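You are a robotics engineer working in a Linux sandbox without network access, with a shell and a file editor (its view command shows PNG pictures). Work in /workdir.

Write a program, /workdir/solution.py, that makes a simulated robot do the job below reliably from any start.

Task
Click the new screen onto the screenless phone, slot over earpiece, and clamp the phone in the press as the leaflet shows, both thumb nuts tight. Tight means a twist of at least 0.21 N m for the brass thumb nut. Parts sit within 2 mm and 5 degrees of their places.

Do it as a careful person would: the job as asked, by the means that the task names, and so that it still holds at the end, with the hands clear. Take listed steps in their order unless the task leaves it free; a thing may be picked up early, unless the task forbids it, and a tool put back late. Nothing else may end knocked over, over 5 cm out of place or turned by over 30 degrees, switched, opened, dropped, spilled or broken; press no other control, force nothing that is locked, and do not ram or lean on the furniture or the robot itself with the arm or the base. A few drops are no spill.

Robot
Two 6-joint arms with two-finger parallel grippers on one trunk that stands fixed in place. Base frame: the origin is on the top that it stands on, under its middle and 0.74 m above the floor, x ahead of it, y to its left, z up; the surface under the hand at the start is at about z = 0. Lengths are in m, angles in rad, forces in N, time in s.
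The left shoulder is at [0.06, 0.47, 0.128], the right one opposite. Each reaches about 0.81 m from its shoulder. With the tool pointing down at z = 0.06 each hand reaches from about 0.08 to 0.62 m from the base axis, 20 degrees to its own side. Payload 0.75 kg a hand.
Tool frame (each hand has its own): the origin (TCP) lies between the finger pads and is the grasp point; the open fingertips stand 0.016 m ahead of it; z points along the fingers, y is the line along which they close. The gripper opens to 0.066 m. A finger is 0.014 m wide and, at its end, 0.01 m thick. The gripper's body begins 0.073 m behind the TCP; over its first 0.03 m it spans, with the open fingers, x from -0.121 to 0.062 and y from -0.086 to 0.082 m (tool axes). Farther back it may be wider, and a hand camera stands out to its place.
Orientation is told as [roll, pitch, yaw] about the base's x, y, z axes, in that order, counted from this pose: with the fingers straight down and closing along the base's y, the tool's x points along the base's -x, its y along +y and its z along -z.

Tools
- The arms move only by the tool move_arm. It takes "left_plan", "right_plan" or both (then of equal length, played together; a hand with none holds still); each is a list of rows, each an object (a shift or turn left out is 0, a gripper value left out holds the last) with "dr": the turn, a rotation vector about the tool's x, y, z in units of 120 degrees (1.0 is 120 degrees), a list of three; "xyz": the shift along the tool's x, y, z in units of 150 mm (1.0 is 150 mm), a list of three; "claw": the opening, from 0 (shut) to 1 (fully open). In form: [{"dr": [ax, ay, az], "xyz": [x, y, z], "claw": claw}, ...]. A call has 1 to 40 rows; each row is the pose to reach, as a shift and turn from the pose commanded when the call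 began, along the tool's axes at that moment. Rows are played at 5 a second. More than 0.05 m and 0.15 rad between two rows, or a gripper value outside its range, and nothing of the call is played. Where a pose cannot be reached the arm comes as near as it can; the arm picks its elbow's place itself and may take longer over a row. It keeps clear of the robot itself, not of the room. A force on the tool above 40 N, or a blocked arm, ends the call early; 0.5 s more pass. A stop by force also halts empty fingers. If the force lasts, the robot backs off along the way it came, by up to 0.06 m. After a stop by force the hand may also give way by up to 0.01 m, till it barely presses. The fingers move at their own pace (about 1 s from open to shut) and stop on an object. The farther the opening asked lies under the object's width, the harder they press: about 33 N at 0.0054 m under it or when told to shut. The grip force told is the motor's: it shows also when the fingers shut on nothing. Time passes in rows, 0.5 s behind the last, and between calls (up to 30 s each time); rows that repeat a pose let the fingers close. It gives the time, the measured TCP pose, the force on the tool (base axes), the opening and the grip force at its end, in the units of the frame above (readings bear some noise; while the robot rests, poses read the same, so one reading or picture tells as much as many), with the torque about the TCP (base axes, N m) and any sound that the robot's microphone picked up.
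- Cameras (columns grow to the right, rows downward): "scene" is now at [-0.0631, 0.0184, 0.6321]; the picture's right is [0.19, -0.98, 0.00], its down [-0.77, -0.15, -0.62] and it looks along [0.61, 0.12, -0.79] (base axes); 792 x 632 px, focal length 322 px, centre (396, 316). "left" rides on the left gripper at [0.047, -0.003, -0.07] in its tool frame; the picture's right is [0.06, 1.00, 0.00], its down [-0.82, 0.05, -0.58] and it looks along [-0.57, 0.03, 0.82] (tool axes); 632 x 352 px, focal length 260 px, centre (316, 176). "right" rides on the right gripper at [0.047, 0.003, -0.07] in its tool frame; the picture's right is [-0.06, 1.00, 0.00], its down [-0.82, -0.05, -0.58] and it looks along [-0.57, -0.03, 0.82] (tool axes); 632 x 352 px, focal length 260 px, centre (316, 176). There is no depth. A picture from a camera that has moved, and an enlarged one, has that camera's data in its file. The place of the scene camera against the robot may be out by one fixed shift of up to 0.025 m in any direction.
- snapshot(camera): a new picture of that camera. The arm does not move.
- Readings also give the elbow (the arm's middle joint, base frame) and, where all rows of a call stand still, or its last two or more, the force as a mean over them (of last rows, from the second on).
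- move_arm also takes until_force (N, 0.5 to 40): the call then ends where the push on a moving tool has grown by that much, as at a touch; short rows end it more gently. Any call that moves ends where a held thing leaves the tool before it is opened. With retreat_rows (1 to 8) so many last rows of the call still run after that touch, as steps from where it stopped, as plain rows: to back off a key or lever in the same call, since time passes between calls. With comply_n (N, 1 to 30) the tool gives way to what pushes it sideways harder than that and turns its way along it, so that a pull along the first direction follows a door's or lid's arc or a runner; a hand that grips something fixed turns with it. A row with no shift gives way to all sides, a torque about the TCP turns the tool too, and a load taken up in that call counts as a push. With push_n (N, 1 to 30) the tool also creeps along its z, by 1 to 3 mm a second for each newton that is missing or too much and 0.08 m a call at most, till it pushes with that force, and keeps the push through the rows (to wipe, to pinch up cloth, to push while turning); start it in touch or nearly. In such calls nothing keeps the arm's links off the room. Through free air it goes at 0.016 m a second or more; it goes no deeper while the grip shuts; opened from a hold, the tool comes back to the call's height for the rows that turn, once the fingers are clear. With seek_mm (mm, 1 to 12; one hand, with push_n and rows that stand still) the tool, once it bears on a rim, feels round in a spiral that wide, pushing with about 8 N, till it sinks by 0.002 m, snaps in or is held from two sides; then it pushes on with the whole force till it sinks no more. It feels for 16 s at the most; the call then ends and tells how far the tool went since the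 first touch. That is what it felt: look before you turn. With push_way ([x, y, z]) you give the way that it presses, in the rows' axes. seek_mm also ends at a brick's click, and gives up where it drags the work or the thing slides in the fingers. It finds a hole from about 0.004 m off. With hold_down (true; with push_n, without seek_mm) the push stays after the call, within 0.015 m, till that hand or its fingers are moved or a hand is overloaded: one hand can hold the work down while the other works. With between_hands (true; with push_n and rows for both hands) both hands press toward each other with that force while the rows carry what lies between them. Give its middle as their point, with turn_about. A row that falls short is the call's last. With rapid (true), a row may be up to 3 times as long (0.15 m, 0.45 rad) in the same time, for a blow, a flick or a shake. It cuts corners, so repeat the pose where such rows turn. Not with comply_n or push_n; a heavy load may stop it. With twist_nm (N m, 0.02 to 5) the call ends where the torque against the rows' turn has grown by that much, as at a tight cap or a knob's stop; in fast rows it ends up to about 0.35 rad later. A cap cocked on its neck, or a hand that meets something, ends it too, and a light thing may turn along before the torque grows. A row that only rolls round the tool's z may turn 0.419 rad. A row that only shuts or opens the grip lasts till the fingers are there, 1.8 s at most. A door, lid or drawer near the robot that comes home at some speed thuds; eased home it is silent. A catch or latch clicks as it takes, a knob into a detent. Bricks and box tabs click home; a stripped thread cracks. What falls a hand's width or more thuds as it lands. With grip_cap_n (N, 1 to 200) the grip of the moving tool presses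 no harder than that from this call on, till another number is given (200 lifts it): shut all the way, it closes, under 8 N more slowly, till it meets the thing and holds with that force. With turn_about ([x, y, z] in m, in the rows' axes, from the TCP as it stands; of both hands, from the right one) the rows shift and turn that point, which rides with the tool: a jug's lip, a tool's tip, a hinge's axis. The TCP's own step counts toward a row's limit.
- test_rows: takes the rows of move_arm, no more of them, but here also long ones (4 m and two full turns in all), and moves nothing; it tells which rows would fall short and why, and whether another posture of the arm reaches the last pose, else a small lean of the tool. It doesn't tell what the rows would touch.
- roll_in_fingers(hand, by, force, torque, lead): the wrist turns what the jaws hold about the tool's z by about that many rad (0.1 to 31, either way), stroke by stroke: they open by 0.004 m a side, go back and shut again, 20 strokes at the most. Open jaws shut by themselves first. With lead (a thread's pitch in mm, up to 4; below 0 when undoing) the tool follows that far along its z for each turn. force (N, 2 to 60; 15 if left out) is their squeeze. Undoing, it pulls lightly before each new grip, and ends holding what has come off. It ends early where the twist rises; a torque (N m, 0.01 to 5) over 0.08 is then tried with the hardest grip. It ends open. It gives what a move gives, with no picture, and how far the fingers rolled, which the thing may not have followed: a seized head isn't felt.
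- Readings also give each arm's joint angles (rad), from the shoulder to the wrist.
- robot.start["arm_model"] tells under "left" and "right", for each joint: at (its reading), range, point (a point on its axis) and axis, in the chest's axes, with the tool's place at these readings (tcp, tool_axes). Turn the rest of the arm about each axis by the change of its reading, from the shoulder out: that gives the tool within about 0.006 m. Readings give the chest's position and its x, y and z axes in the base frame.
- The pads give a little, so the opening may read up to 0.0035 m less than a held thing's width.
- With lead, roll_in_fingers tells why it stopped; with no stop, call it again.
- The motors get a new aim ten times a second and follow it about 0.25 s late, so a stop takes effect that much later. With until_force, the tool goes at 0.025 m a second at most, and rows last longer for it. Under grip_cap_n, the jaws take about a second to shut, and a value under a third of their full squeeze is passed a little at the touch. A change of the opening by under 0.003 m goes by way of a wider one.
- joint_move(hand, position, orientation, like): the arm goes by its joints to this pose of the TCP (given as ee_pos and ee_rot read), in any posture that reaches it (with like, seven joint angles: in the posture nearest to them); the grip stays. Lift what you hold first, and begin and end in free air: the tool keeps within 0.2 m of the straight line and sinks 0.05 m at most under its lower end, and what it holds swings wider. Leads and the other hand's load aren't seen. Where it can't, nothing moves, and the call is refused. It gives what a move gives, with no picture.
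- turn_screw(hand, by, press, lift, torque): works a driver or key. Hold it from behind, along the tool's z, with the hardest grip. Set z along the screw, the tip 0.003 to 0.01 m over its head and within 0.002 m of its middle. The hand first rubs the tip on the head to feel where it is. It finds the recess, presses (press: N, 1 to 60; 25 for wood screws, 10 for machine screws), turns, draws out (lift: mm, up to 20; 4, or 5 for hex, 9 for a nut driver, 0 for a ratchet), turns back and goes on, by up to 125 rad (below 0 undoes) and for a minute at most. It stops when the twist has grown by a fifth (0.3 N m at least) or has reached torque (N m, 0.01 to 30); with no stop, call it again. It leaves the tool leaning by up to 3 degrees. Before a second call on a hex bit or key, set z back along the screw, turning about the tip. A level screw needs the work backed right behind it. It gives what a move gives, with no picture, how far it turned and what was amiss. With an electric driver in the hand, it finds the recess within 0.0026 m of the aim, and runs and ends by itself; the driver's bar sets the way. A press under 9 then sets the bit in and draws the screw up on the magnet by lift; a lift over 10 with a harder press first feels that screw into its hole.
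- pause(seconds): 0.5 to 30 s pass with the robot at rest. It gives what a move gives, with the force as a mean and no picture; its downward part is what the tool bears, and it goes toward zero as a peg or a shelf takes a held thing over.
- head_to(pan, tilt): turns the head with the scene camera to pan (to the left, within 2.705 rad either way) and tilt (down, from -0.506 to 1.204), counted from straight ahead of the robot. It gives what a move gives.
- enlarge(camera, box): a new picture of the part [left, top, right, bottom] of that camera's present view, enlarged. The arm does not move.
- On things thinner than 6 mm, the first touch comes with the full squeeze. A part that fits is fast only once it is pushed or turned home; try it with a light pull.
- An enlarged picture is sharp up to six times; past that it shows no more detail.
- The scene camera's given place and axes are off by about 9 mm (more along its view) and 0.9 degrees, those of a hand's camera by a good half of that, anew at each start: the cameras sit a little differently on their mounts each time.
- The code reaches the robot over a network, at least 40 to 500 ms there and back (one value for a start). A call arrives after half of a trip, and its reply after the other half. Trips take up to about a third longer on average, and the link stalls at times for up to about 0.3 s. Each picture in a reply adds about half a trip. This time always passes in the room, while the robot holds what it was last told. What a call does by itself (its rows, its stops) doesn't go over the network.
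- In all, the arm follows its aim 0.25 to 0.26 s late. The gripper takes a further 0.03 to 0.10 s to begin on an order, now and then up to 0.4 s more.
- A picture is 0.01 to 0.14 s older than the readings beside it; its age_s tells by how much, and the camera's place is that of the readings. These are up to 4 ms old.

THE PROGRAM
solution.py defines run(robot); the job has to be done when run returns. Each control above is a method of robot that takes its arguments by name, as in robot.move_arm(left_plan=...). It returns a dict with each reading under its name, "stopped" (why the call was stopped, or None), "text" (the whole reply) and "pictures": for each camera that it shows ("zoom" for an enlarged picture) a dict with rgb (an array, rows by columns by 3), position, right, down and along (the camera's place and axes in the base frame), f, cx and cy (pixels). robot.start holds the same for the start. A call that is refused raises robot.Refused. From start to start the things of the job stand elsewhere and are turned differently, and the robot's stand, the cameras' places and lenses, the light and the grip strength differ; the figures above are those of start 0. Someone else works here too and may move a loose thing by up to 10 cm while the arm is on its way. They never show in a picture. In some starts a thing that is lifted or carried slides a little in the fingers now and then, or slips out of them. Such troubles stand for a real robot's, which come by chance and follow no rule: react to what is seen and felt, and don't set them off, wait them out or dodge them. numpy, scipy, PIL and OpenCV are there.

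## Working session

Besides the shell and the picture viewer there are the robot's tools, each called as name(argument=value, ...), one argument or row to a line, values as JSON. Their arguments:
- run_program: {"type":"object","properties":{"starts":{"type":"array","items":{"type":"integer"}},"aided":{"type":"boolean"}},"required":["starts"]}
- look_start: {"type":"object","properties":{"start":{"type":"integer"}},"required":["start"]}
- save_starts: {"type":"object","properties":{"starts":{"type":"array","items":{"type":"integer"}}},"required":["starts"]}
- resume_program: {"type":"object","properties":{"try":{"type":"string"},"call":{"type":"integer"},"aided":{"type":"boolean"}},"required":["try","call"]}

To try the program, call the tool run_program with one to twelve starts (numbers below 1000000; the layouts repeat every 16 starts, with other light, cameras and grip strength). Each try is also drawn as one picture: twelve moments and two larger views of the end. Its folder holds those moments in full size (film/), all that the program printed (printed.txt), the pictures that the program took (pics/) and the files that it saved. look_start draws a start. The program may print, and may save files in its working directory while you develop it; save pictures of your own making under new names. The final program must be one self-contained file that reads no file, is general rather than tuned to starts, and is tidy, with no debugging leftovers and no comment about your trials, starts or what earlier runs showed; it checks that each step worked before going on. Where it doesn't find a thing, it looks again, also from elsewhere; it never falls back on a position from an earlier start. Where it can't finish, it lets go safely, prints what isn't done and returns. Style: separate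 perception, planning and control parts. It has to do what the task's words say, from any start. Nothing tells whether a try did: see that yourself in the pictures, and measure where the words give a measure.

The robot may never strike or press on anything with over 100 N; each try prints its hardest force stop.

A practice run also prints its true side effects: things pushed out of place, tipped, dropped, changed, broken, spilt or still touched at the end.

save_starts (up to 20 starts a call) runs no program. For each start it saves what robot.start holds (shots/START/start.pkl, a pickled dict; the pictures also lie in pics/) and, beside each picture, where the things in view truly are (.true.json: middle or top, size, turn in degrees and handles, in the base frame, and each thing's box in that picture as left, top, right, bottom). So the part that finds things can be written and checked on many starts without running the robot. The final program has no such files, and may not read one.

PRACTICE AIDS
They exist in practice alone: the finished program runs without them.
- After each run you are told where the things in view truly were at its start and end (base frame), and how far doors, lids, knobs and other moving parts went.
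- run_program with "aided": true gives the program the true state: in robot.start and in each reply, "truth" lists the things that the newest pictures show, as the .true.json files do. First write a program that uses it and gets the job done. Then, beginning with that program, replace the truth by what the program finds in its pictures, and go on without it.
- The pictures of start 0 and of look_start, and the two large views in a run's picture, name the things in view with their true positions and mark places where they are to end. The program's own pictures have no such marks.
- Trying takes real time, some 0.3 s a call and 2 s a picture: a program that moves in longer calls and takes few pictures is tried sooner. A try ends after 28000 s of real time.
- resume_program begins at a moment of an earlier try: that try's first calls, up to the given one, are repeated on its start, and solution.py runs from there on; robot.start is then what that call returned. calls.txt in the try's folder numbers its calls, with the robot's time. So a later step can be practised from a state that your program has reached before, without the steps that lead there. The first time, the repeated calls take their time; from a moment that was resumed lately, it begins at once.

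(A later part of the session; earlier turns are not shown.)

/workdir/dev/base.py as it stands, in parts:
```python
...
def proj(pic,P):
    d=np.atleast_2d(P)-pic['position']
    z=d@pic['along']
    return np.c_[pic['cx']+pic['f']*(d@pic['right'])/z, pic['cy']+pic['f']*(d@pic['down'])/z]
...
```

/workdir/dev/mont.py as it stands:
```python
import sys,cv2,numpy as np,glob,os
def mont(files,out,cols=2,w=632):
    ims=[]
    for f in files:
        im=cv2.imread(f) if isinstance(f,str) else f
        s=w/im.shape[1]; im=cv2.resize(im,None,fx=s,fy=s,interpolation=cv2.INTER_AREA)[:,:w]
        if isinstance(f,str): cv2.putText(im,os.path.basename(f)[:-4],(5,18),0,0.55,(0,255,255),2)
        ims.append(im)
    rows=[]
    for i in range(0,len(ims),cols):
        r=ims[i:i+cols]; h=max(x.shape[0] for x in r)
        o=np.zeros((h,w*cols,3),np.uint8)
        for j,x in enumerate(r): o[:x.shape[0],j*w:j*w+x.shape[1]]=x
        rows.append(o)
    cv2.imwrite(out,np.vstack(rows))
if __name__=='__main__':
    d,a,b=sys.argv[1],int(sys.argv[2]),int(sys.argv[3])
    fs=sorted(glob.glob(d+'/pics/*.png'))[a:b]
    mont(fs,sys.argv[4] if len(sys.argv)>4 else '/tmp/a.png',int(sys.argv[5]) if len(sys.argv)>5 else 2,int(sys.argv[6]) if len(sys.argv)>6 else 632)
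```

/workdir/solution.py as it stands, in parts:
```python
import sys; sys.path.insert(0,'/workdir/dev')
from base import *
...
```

View /tmp/a.png

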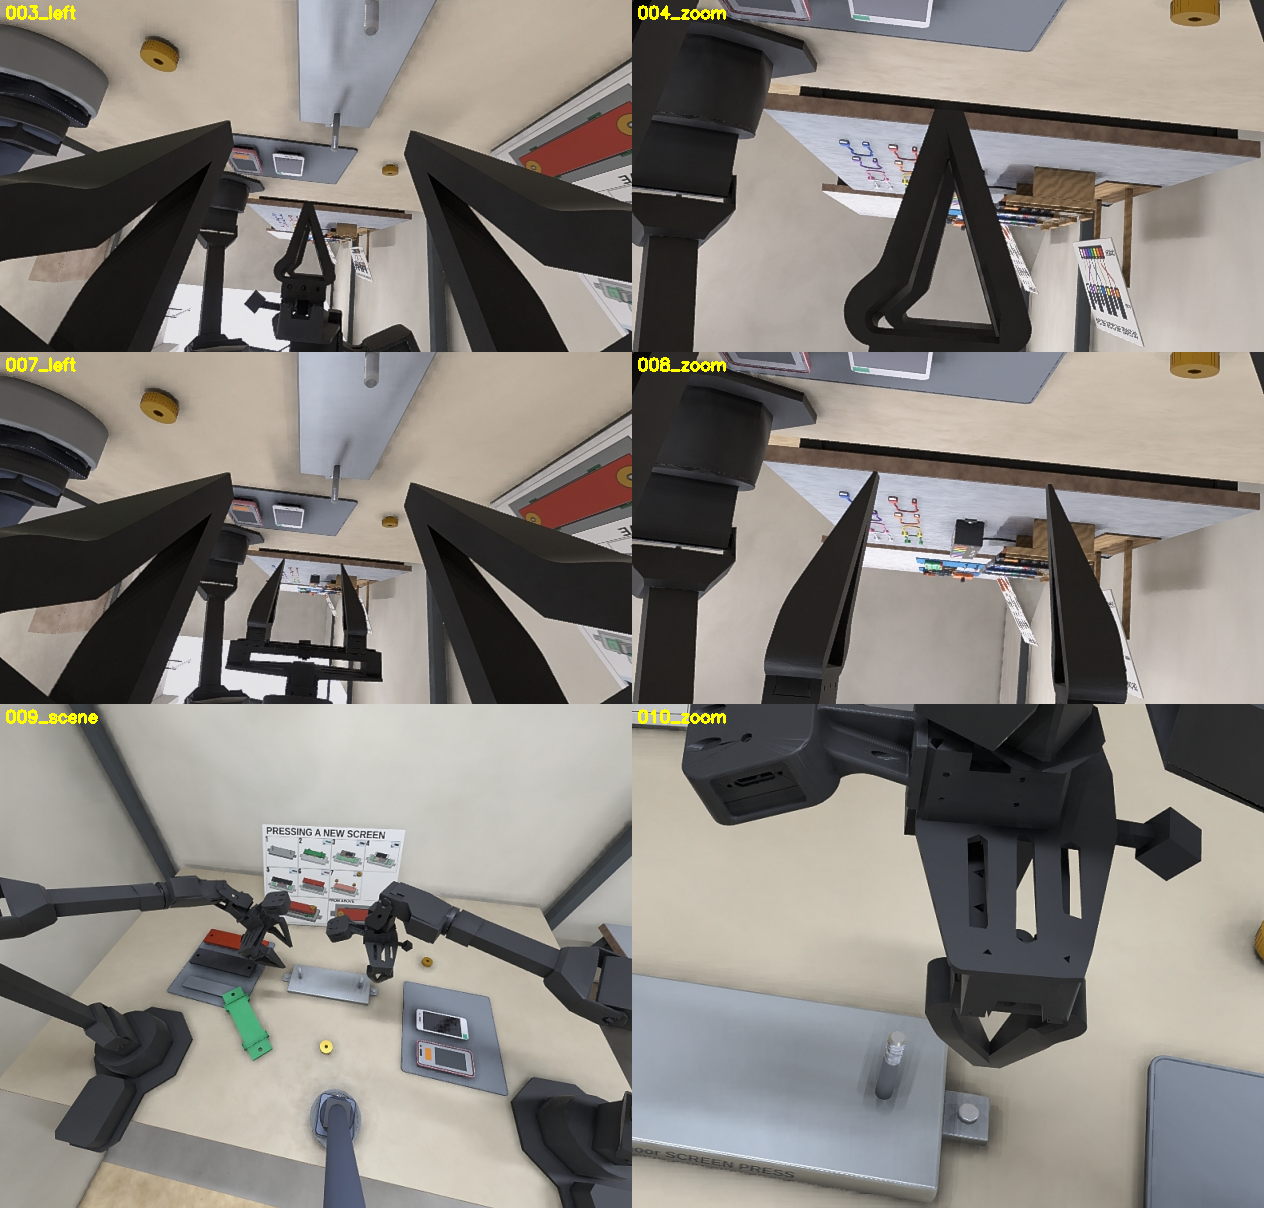

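View /tmp/b.png

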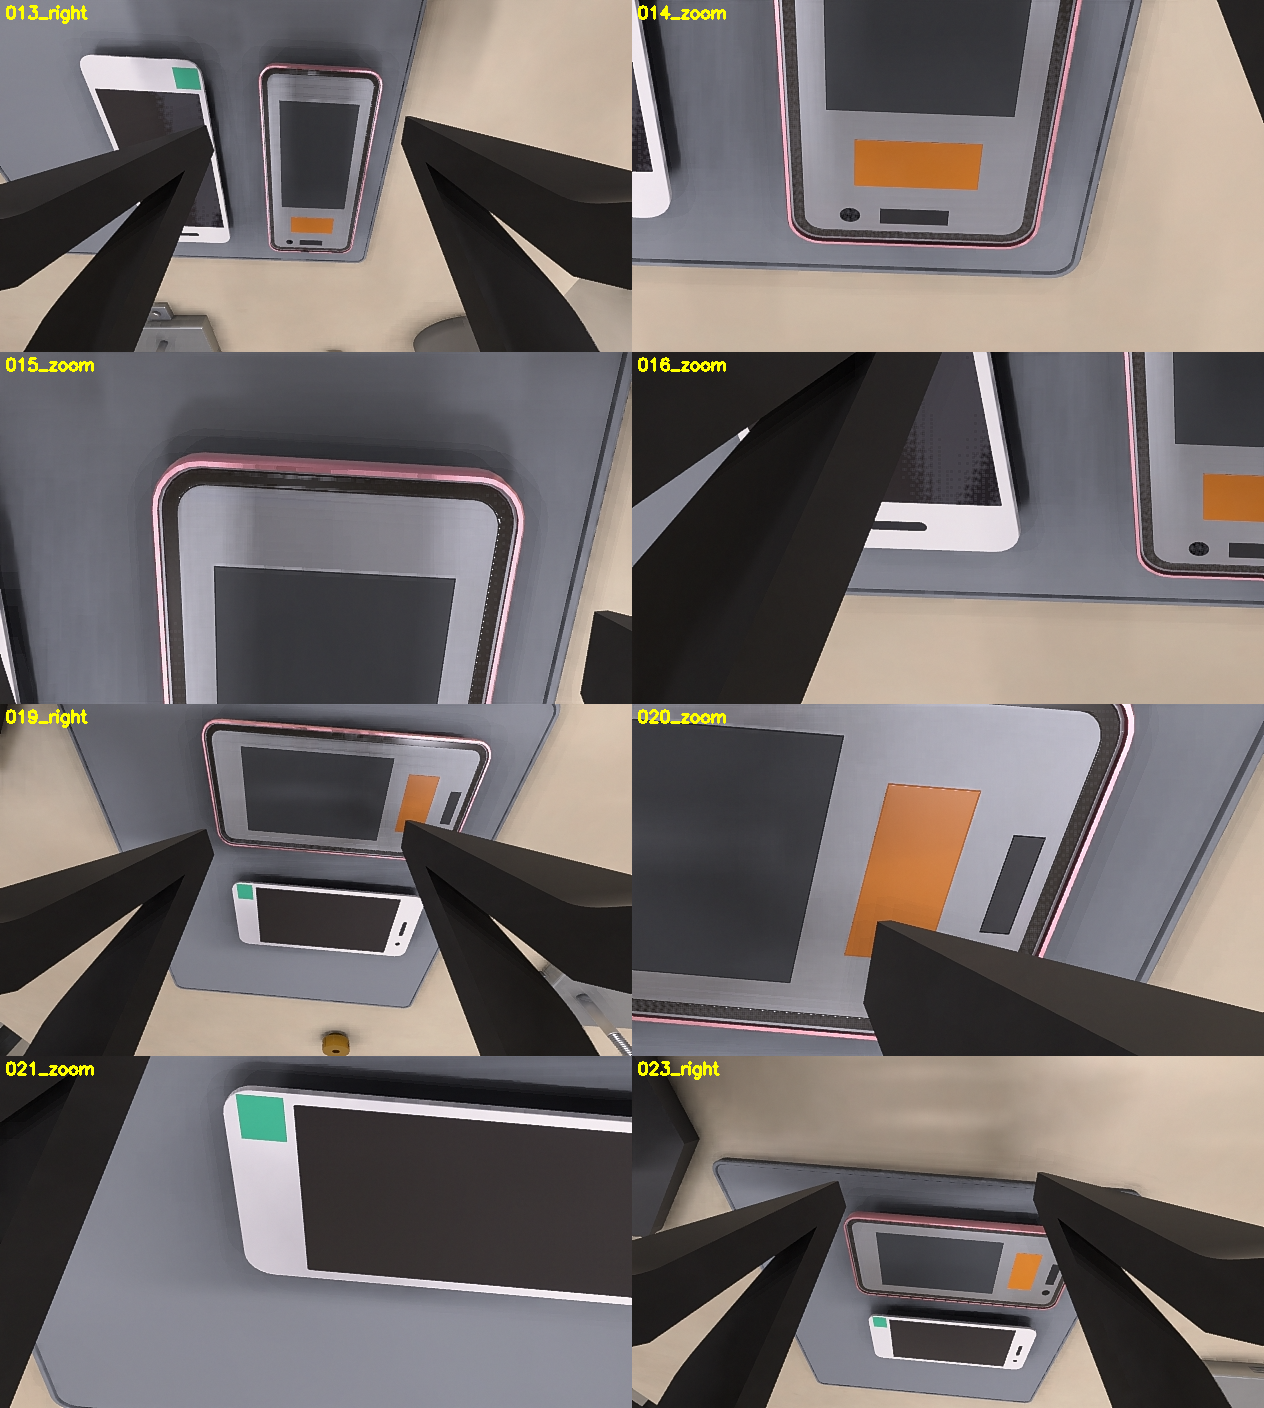

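View /tmp/c.png

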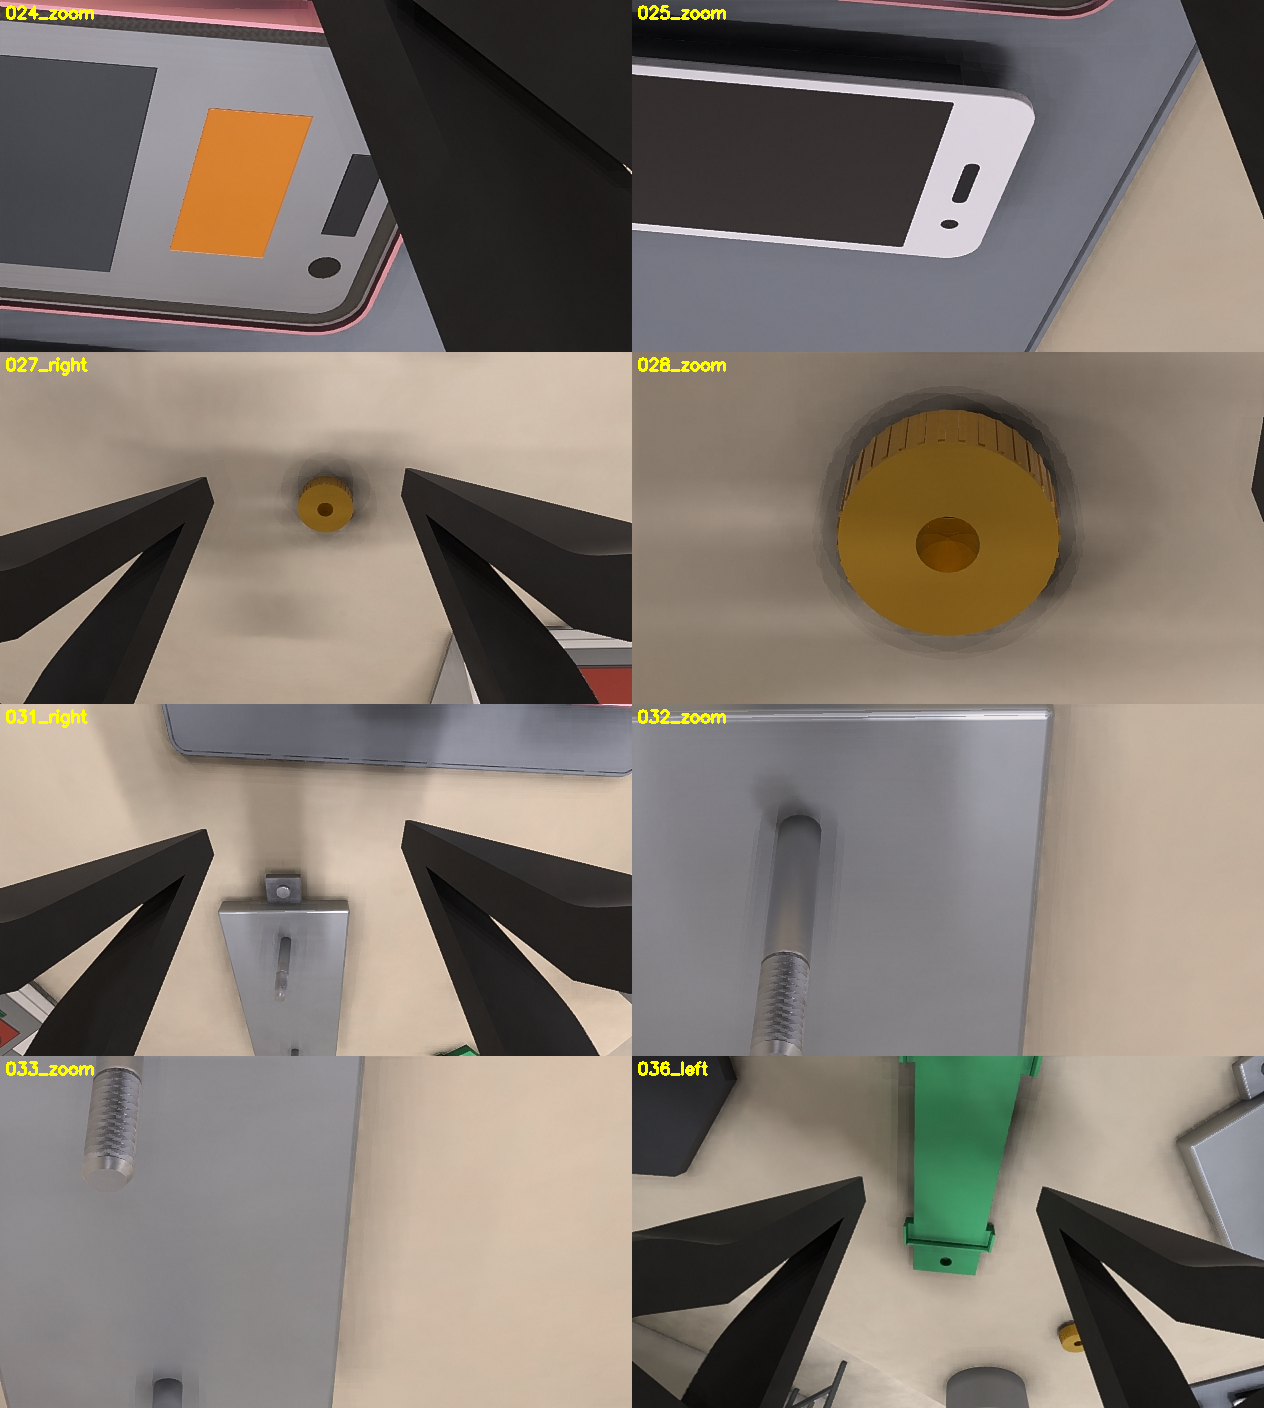

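View /tmp/d.png

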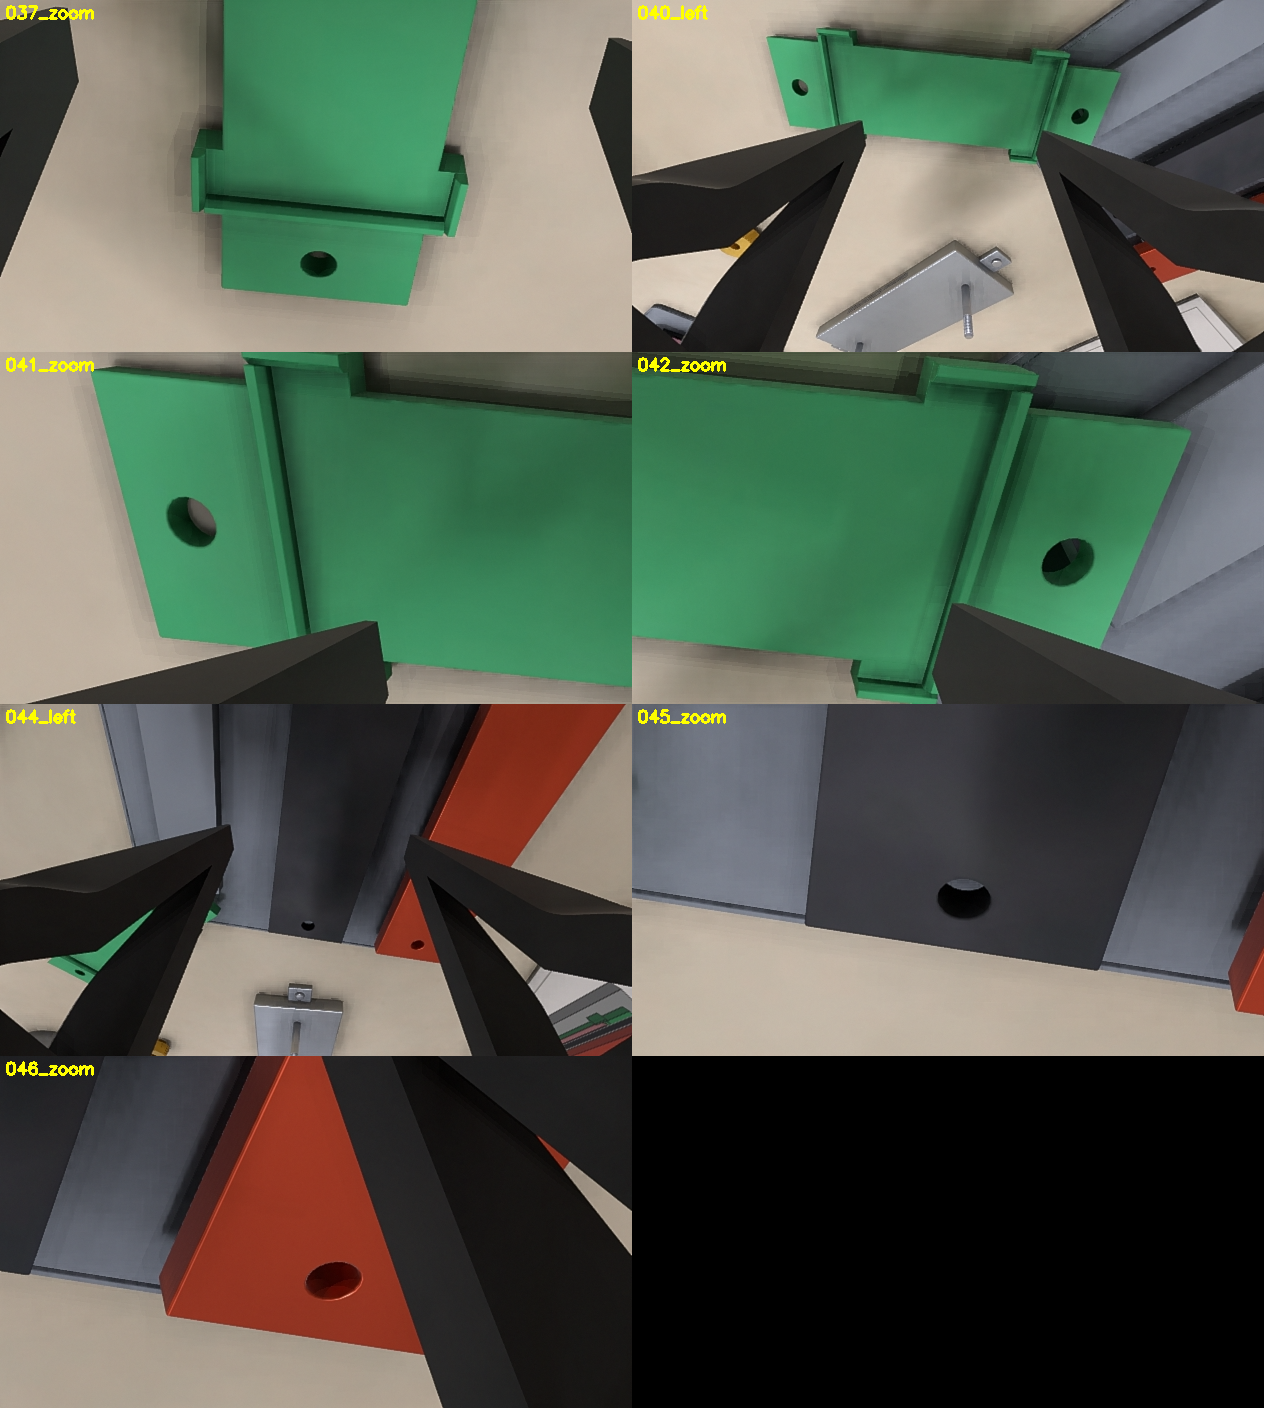

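```bash
cd /workdir; cat > dev/util.py <<'EOF'
import sys; sys.path.insert(0,'/workdir/dev')
import numpy as np, cv2, json, glob, os, pickle
from mont import mont
def load(path):
    path=path.replace('.png','')
    d=json.load(open(path+'.json')); d={k:(np.array(v) if isinstance(v,list) else v) for k,v in d.items()}
    d['rgb']=cv2.imread(path+'.png')[:,:,::-1].copy(); d['name']=path.split('/')[-3][:3]+'/'+os.path.basename(path)
    return d
def pic(run,n):
    return load(glob.glob(f'/workdir/runs/{run:03d}_*/pics/{n:03d}_*.png')[0])
EOF
cat > /tmp/r.py <<'EOF'
import sys; sys.path.insert(0,'/workdir/dev')
from util import *; from base import proj
def back(p,uv,z):
    d=p['along']+p['right']*(uv[0]-p['cx'])/p['f']+p['down']*(uv[1]-p['cy'])/p['f']
    return p['position']+d*(z-p['position'][2])/d[2]
def rect(p,a,b,z,L,W,s=5):
    A,B=back(p,a,z),back(p,b,z); c=(A+B)/2; ex=(B-A)/np.linalg.norm(B-A); ey=np.cross([0,0,1],ex)
    print(c,np.linalg.norm(B-A))
    X,Y=np.meshgrid(np.arange(-L*s,L*s)/s/1000,-np.arange(-W*s,W*s)/s/1000)
    P=c+X[...,None]*ex+Y[...,None]*ey
    uv=proj(p,P.reshape(-1,3)).reshape(X.shape+(2,)).astype(np.float32)
    im=cv2.remap(p['rgb'][:,:,::-1].copy(),uv[...,0],uv[...,1],cv2.INTER_CUBIC)
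    for x in range(-L//10*10,L,10):
        cv2.line(im,((x+L)*s,0),((x+L)*s,10),(0,0,255)); cv2.putText(im,str(x),((x+L)*s-10,22),0,0.35,(0,0,255))
    for y in range(-W//10*10,W,10):
        cv2.line(im,(0,(W-y)*s),(10,(W-y)*s),(0,0,255)); cv2.putText(im,str(y),(12,(W-y)*s+4),0,0.35,(0,0,255))
    return im
a=rect(pic(2,7),(263,109),(459,506),0.014,135,40)
b=rect(pic(2,9),(183,277),(619,346),0.014,135,50)
p=pic(2,6)
c=np.hstack([rect(p,(152,377),(559,468),0.021,67,35),rect(p,(150,139),(516,218),0.016,68,35)])
cv2.imwrite('/tmp/a.png',np.vstack([a,b,c]))
p=pic(2,8)
rect(p,(278,119),(646,203),0.024,67,35);rect(p,(174,270),(561,365),0.022,67,35)
EOF
python3 /tmp/r.py
```

```text
[0.17676773 0.24746287 0.014     ] 0.1769300032920818
[0.32834434 0.0539028  0.014     ] 0.16975831284533627
[ 0.17155098 -0.23962197  0.021     ] 0.12487963485457045
[ 0.25840206 -0.24394427  0.016     ] 0.12306184160043908
[0.42100608 0.36846254 0.024     ] 0.16987227419885606
[0.33771017 0.37538593 0.022     ] 0.16956744227374457
```

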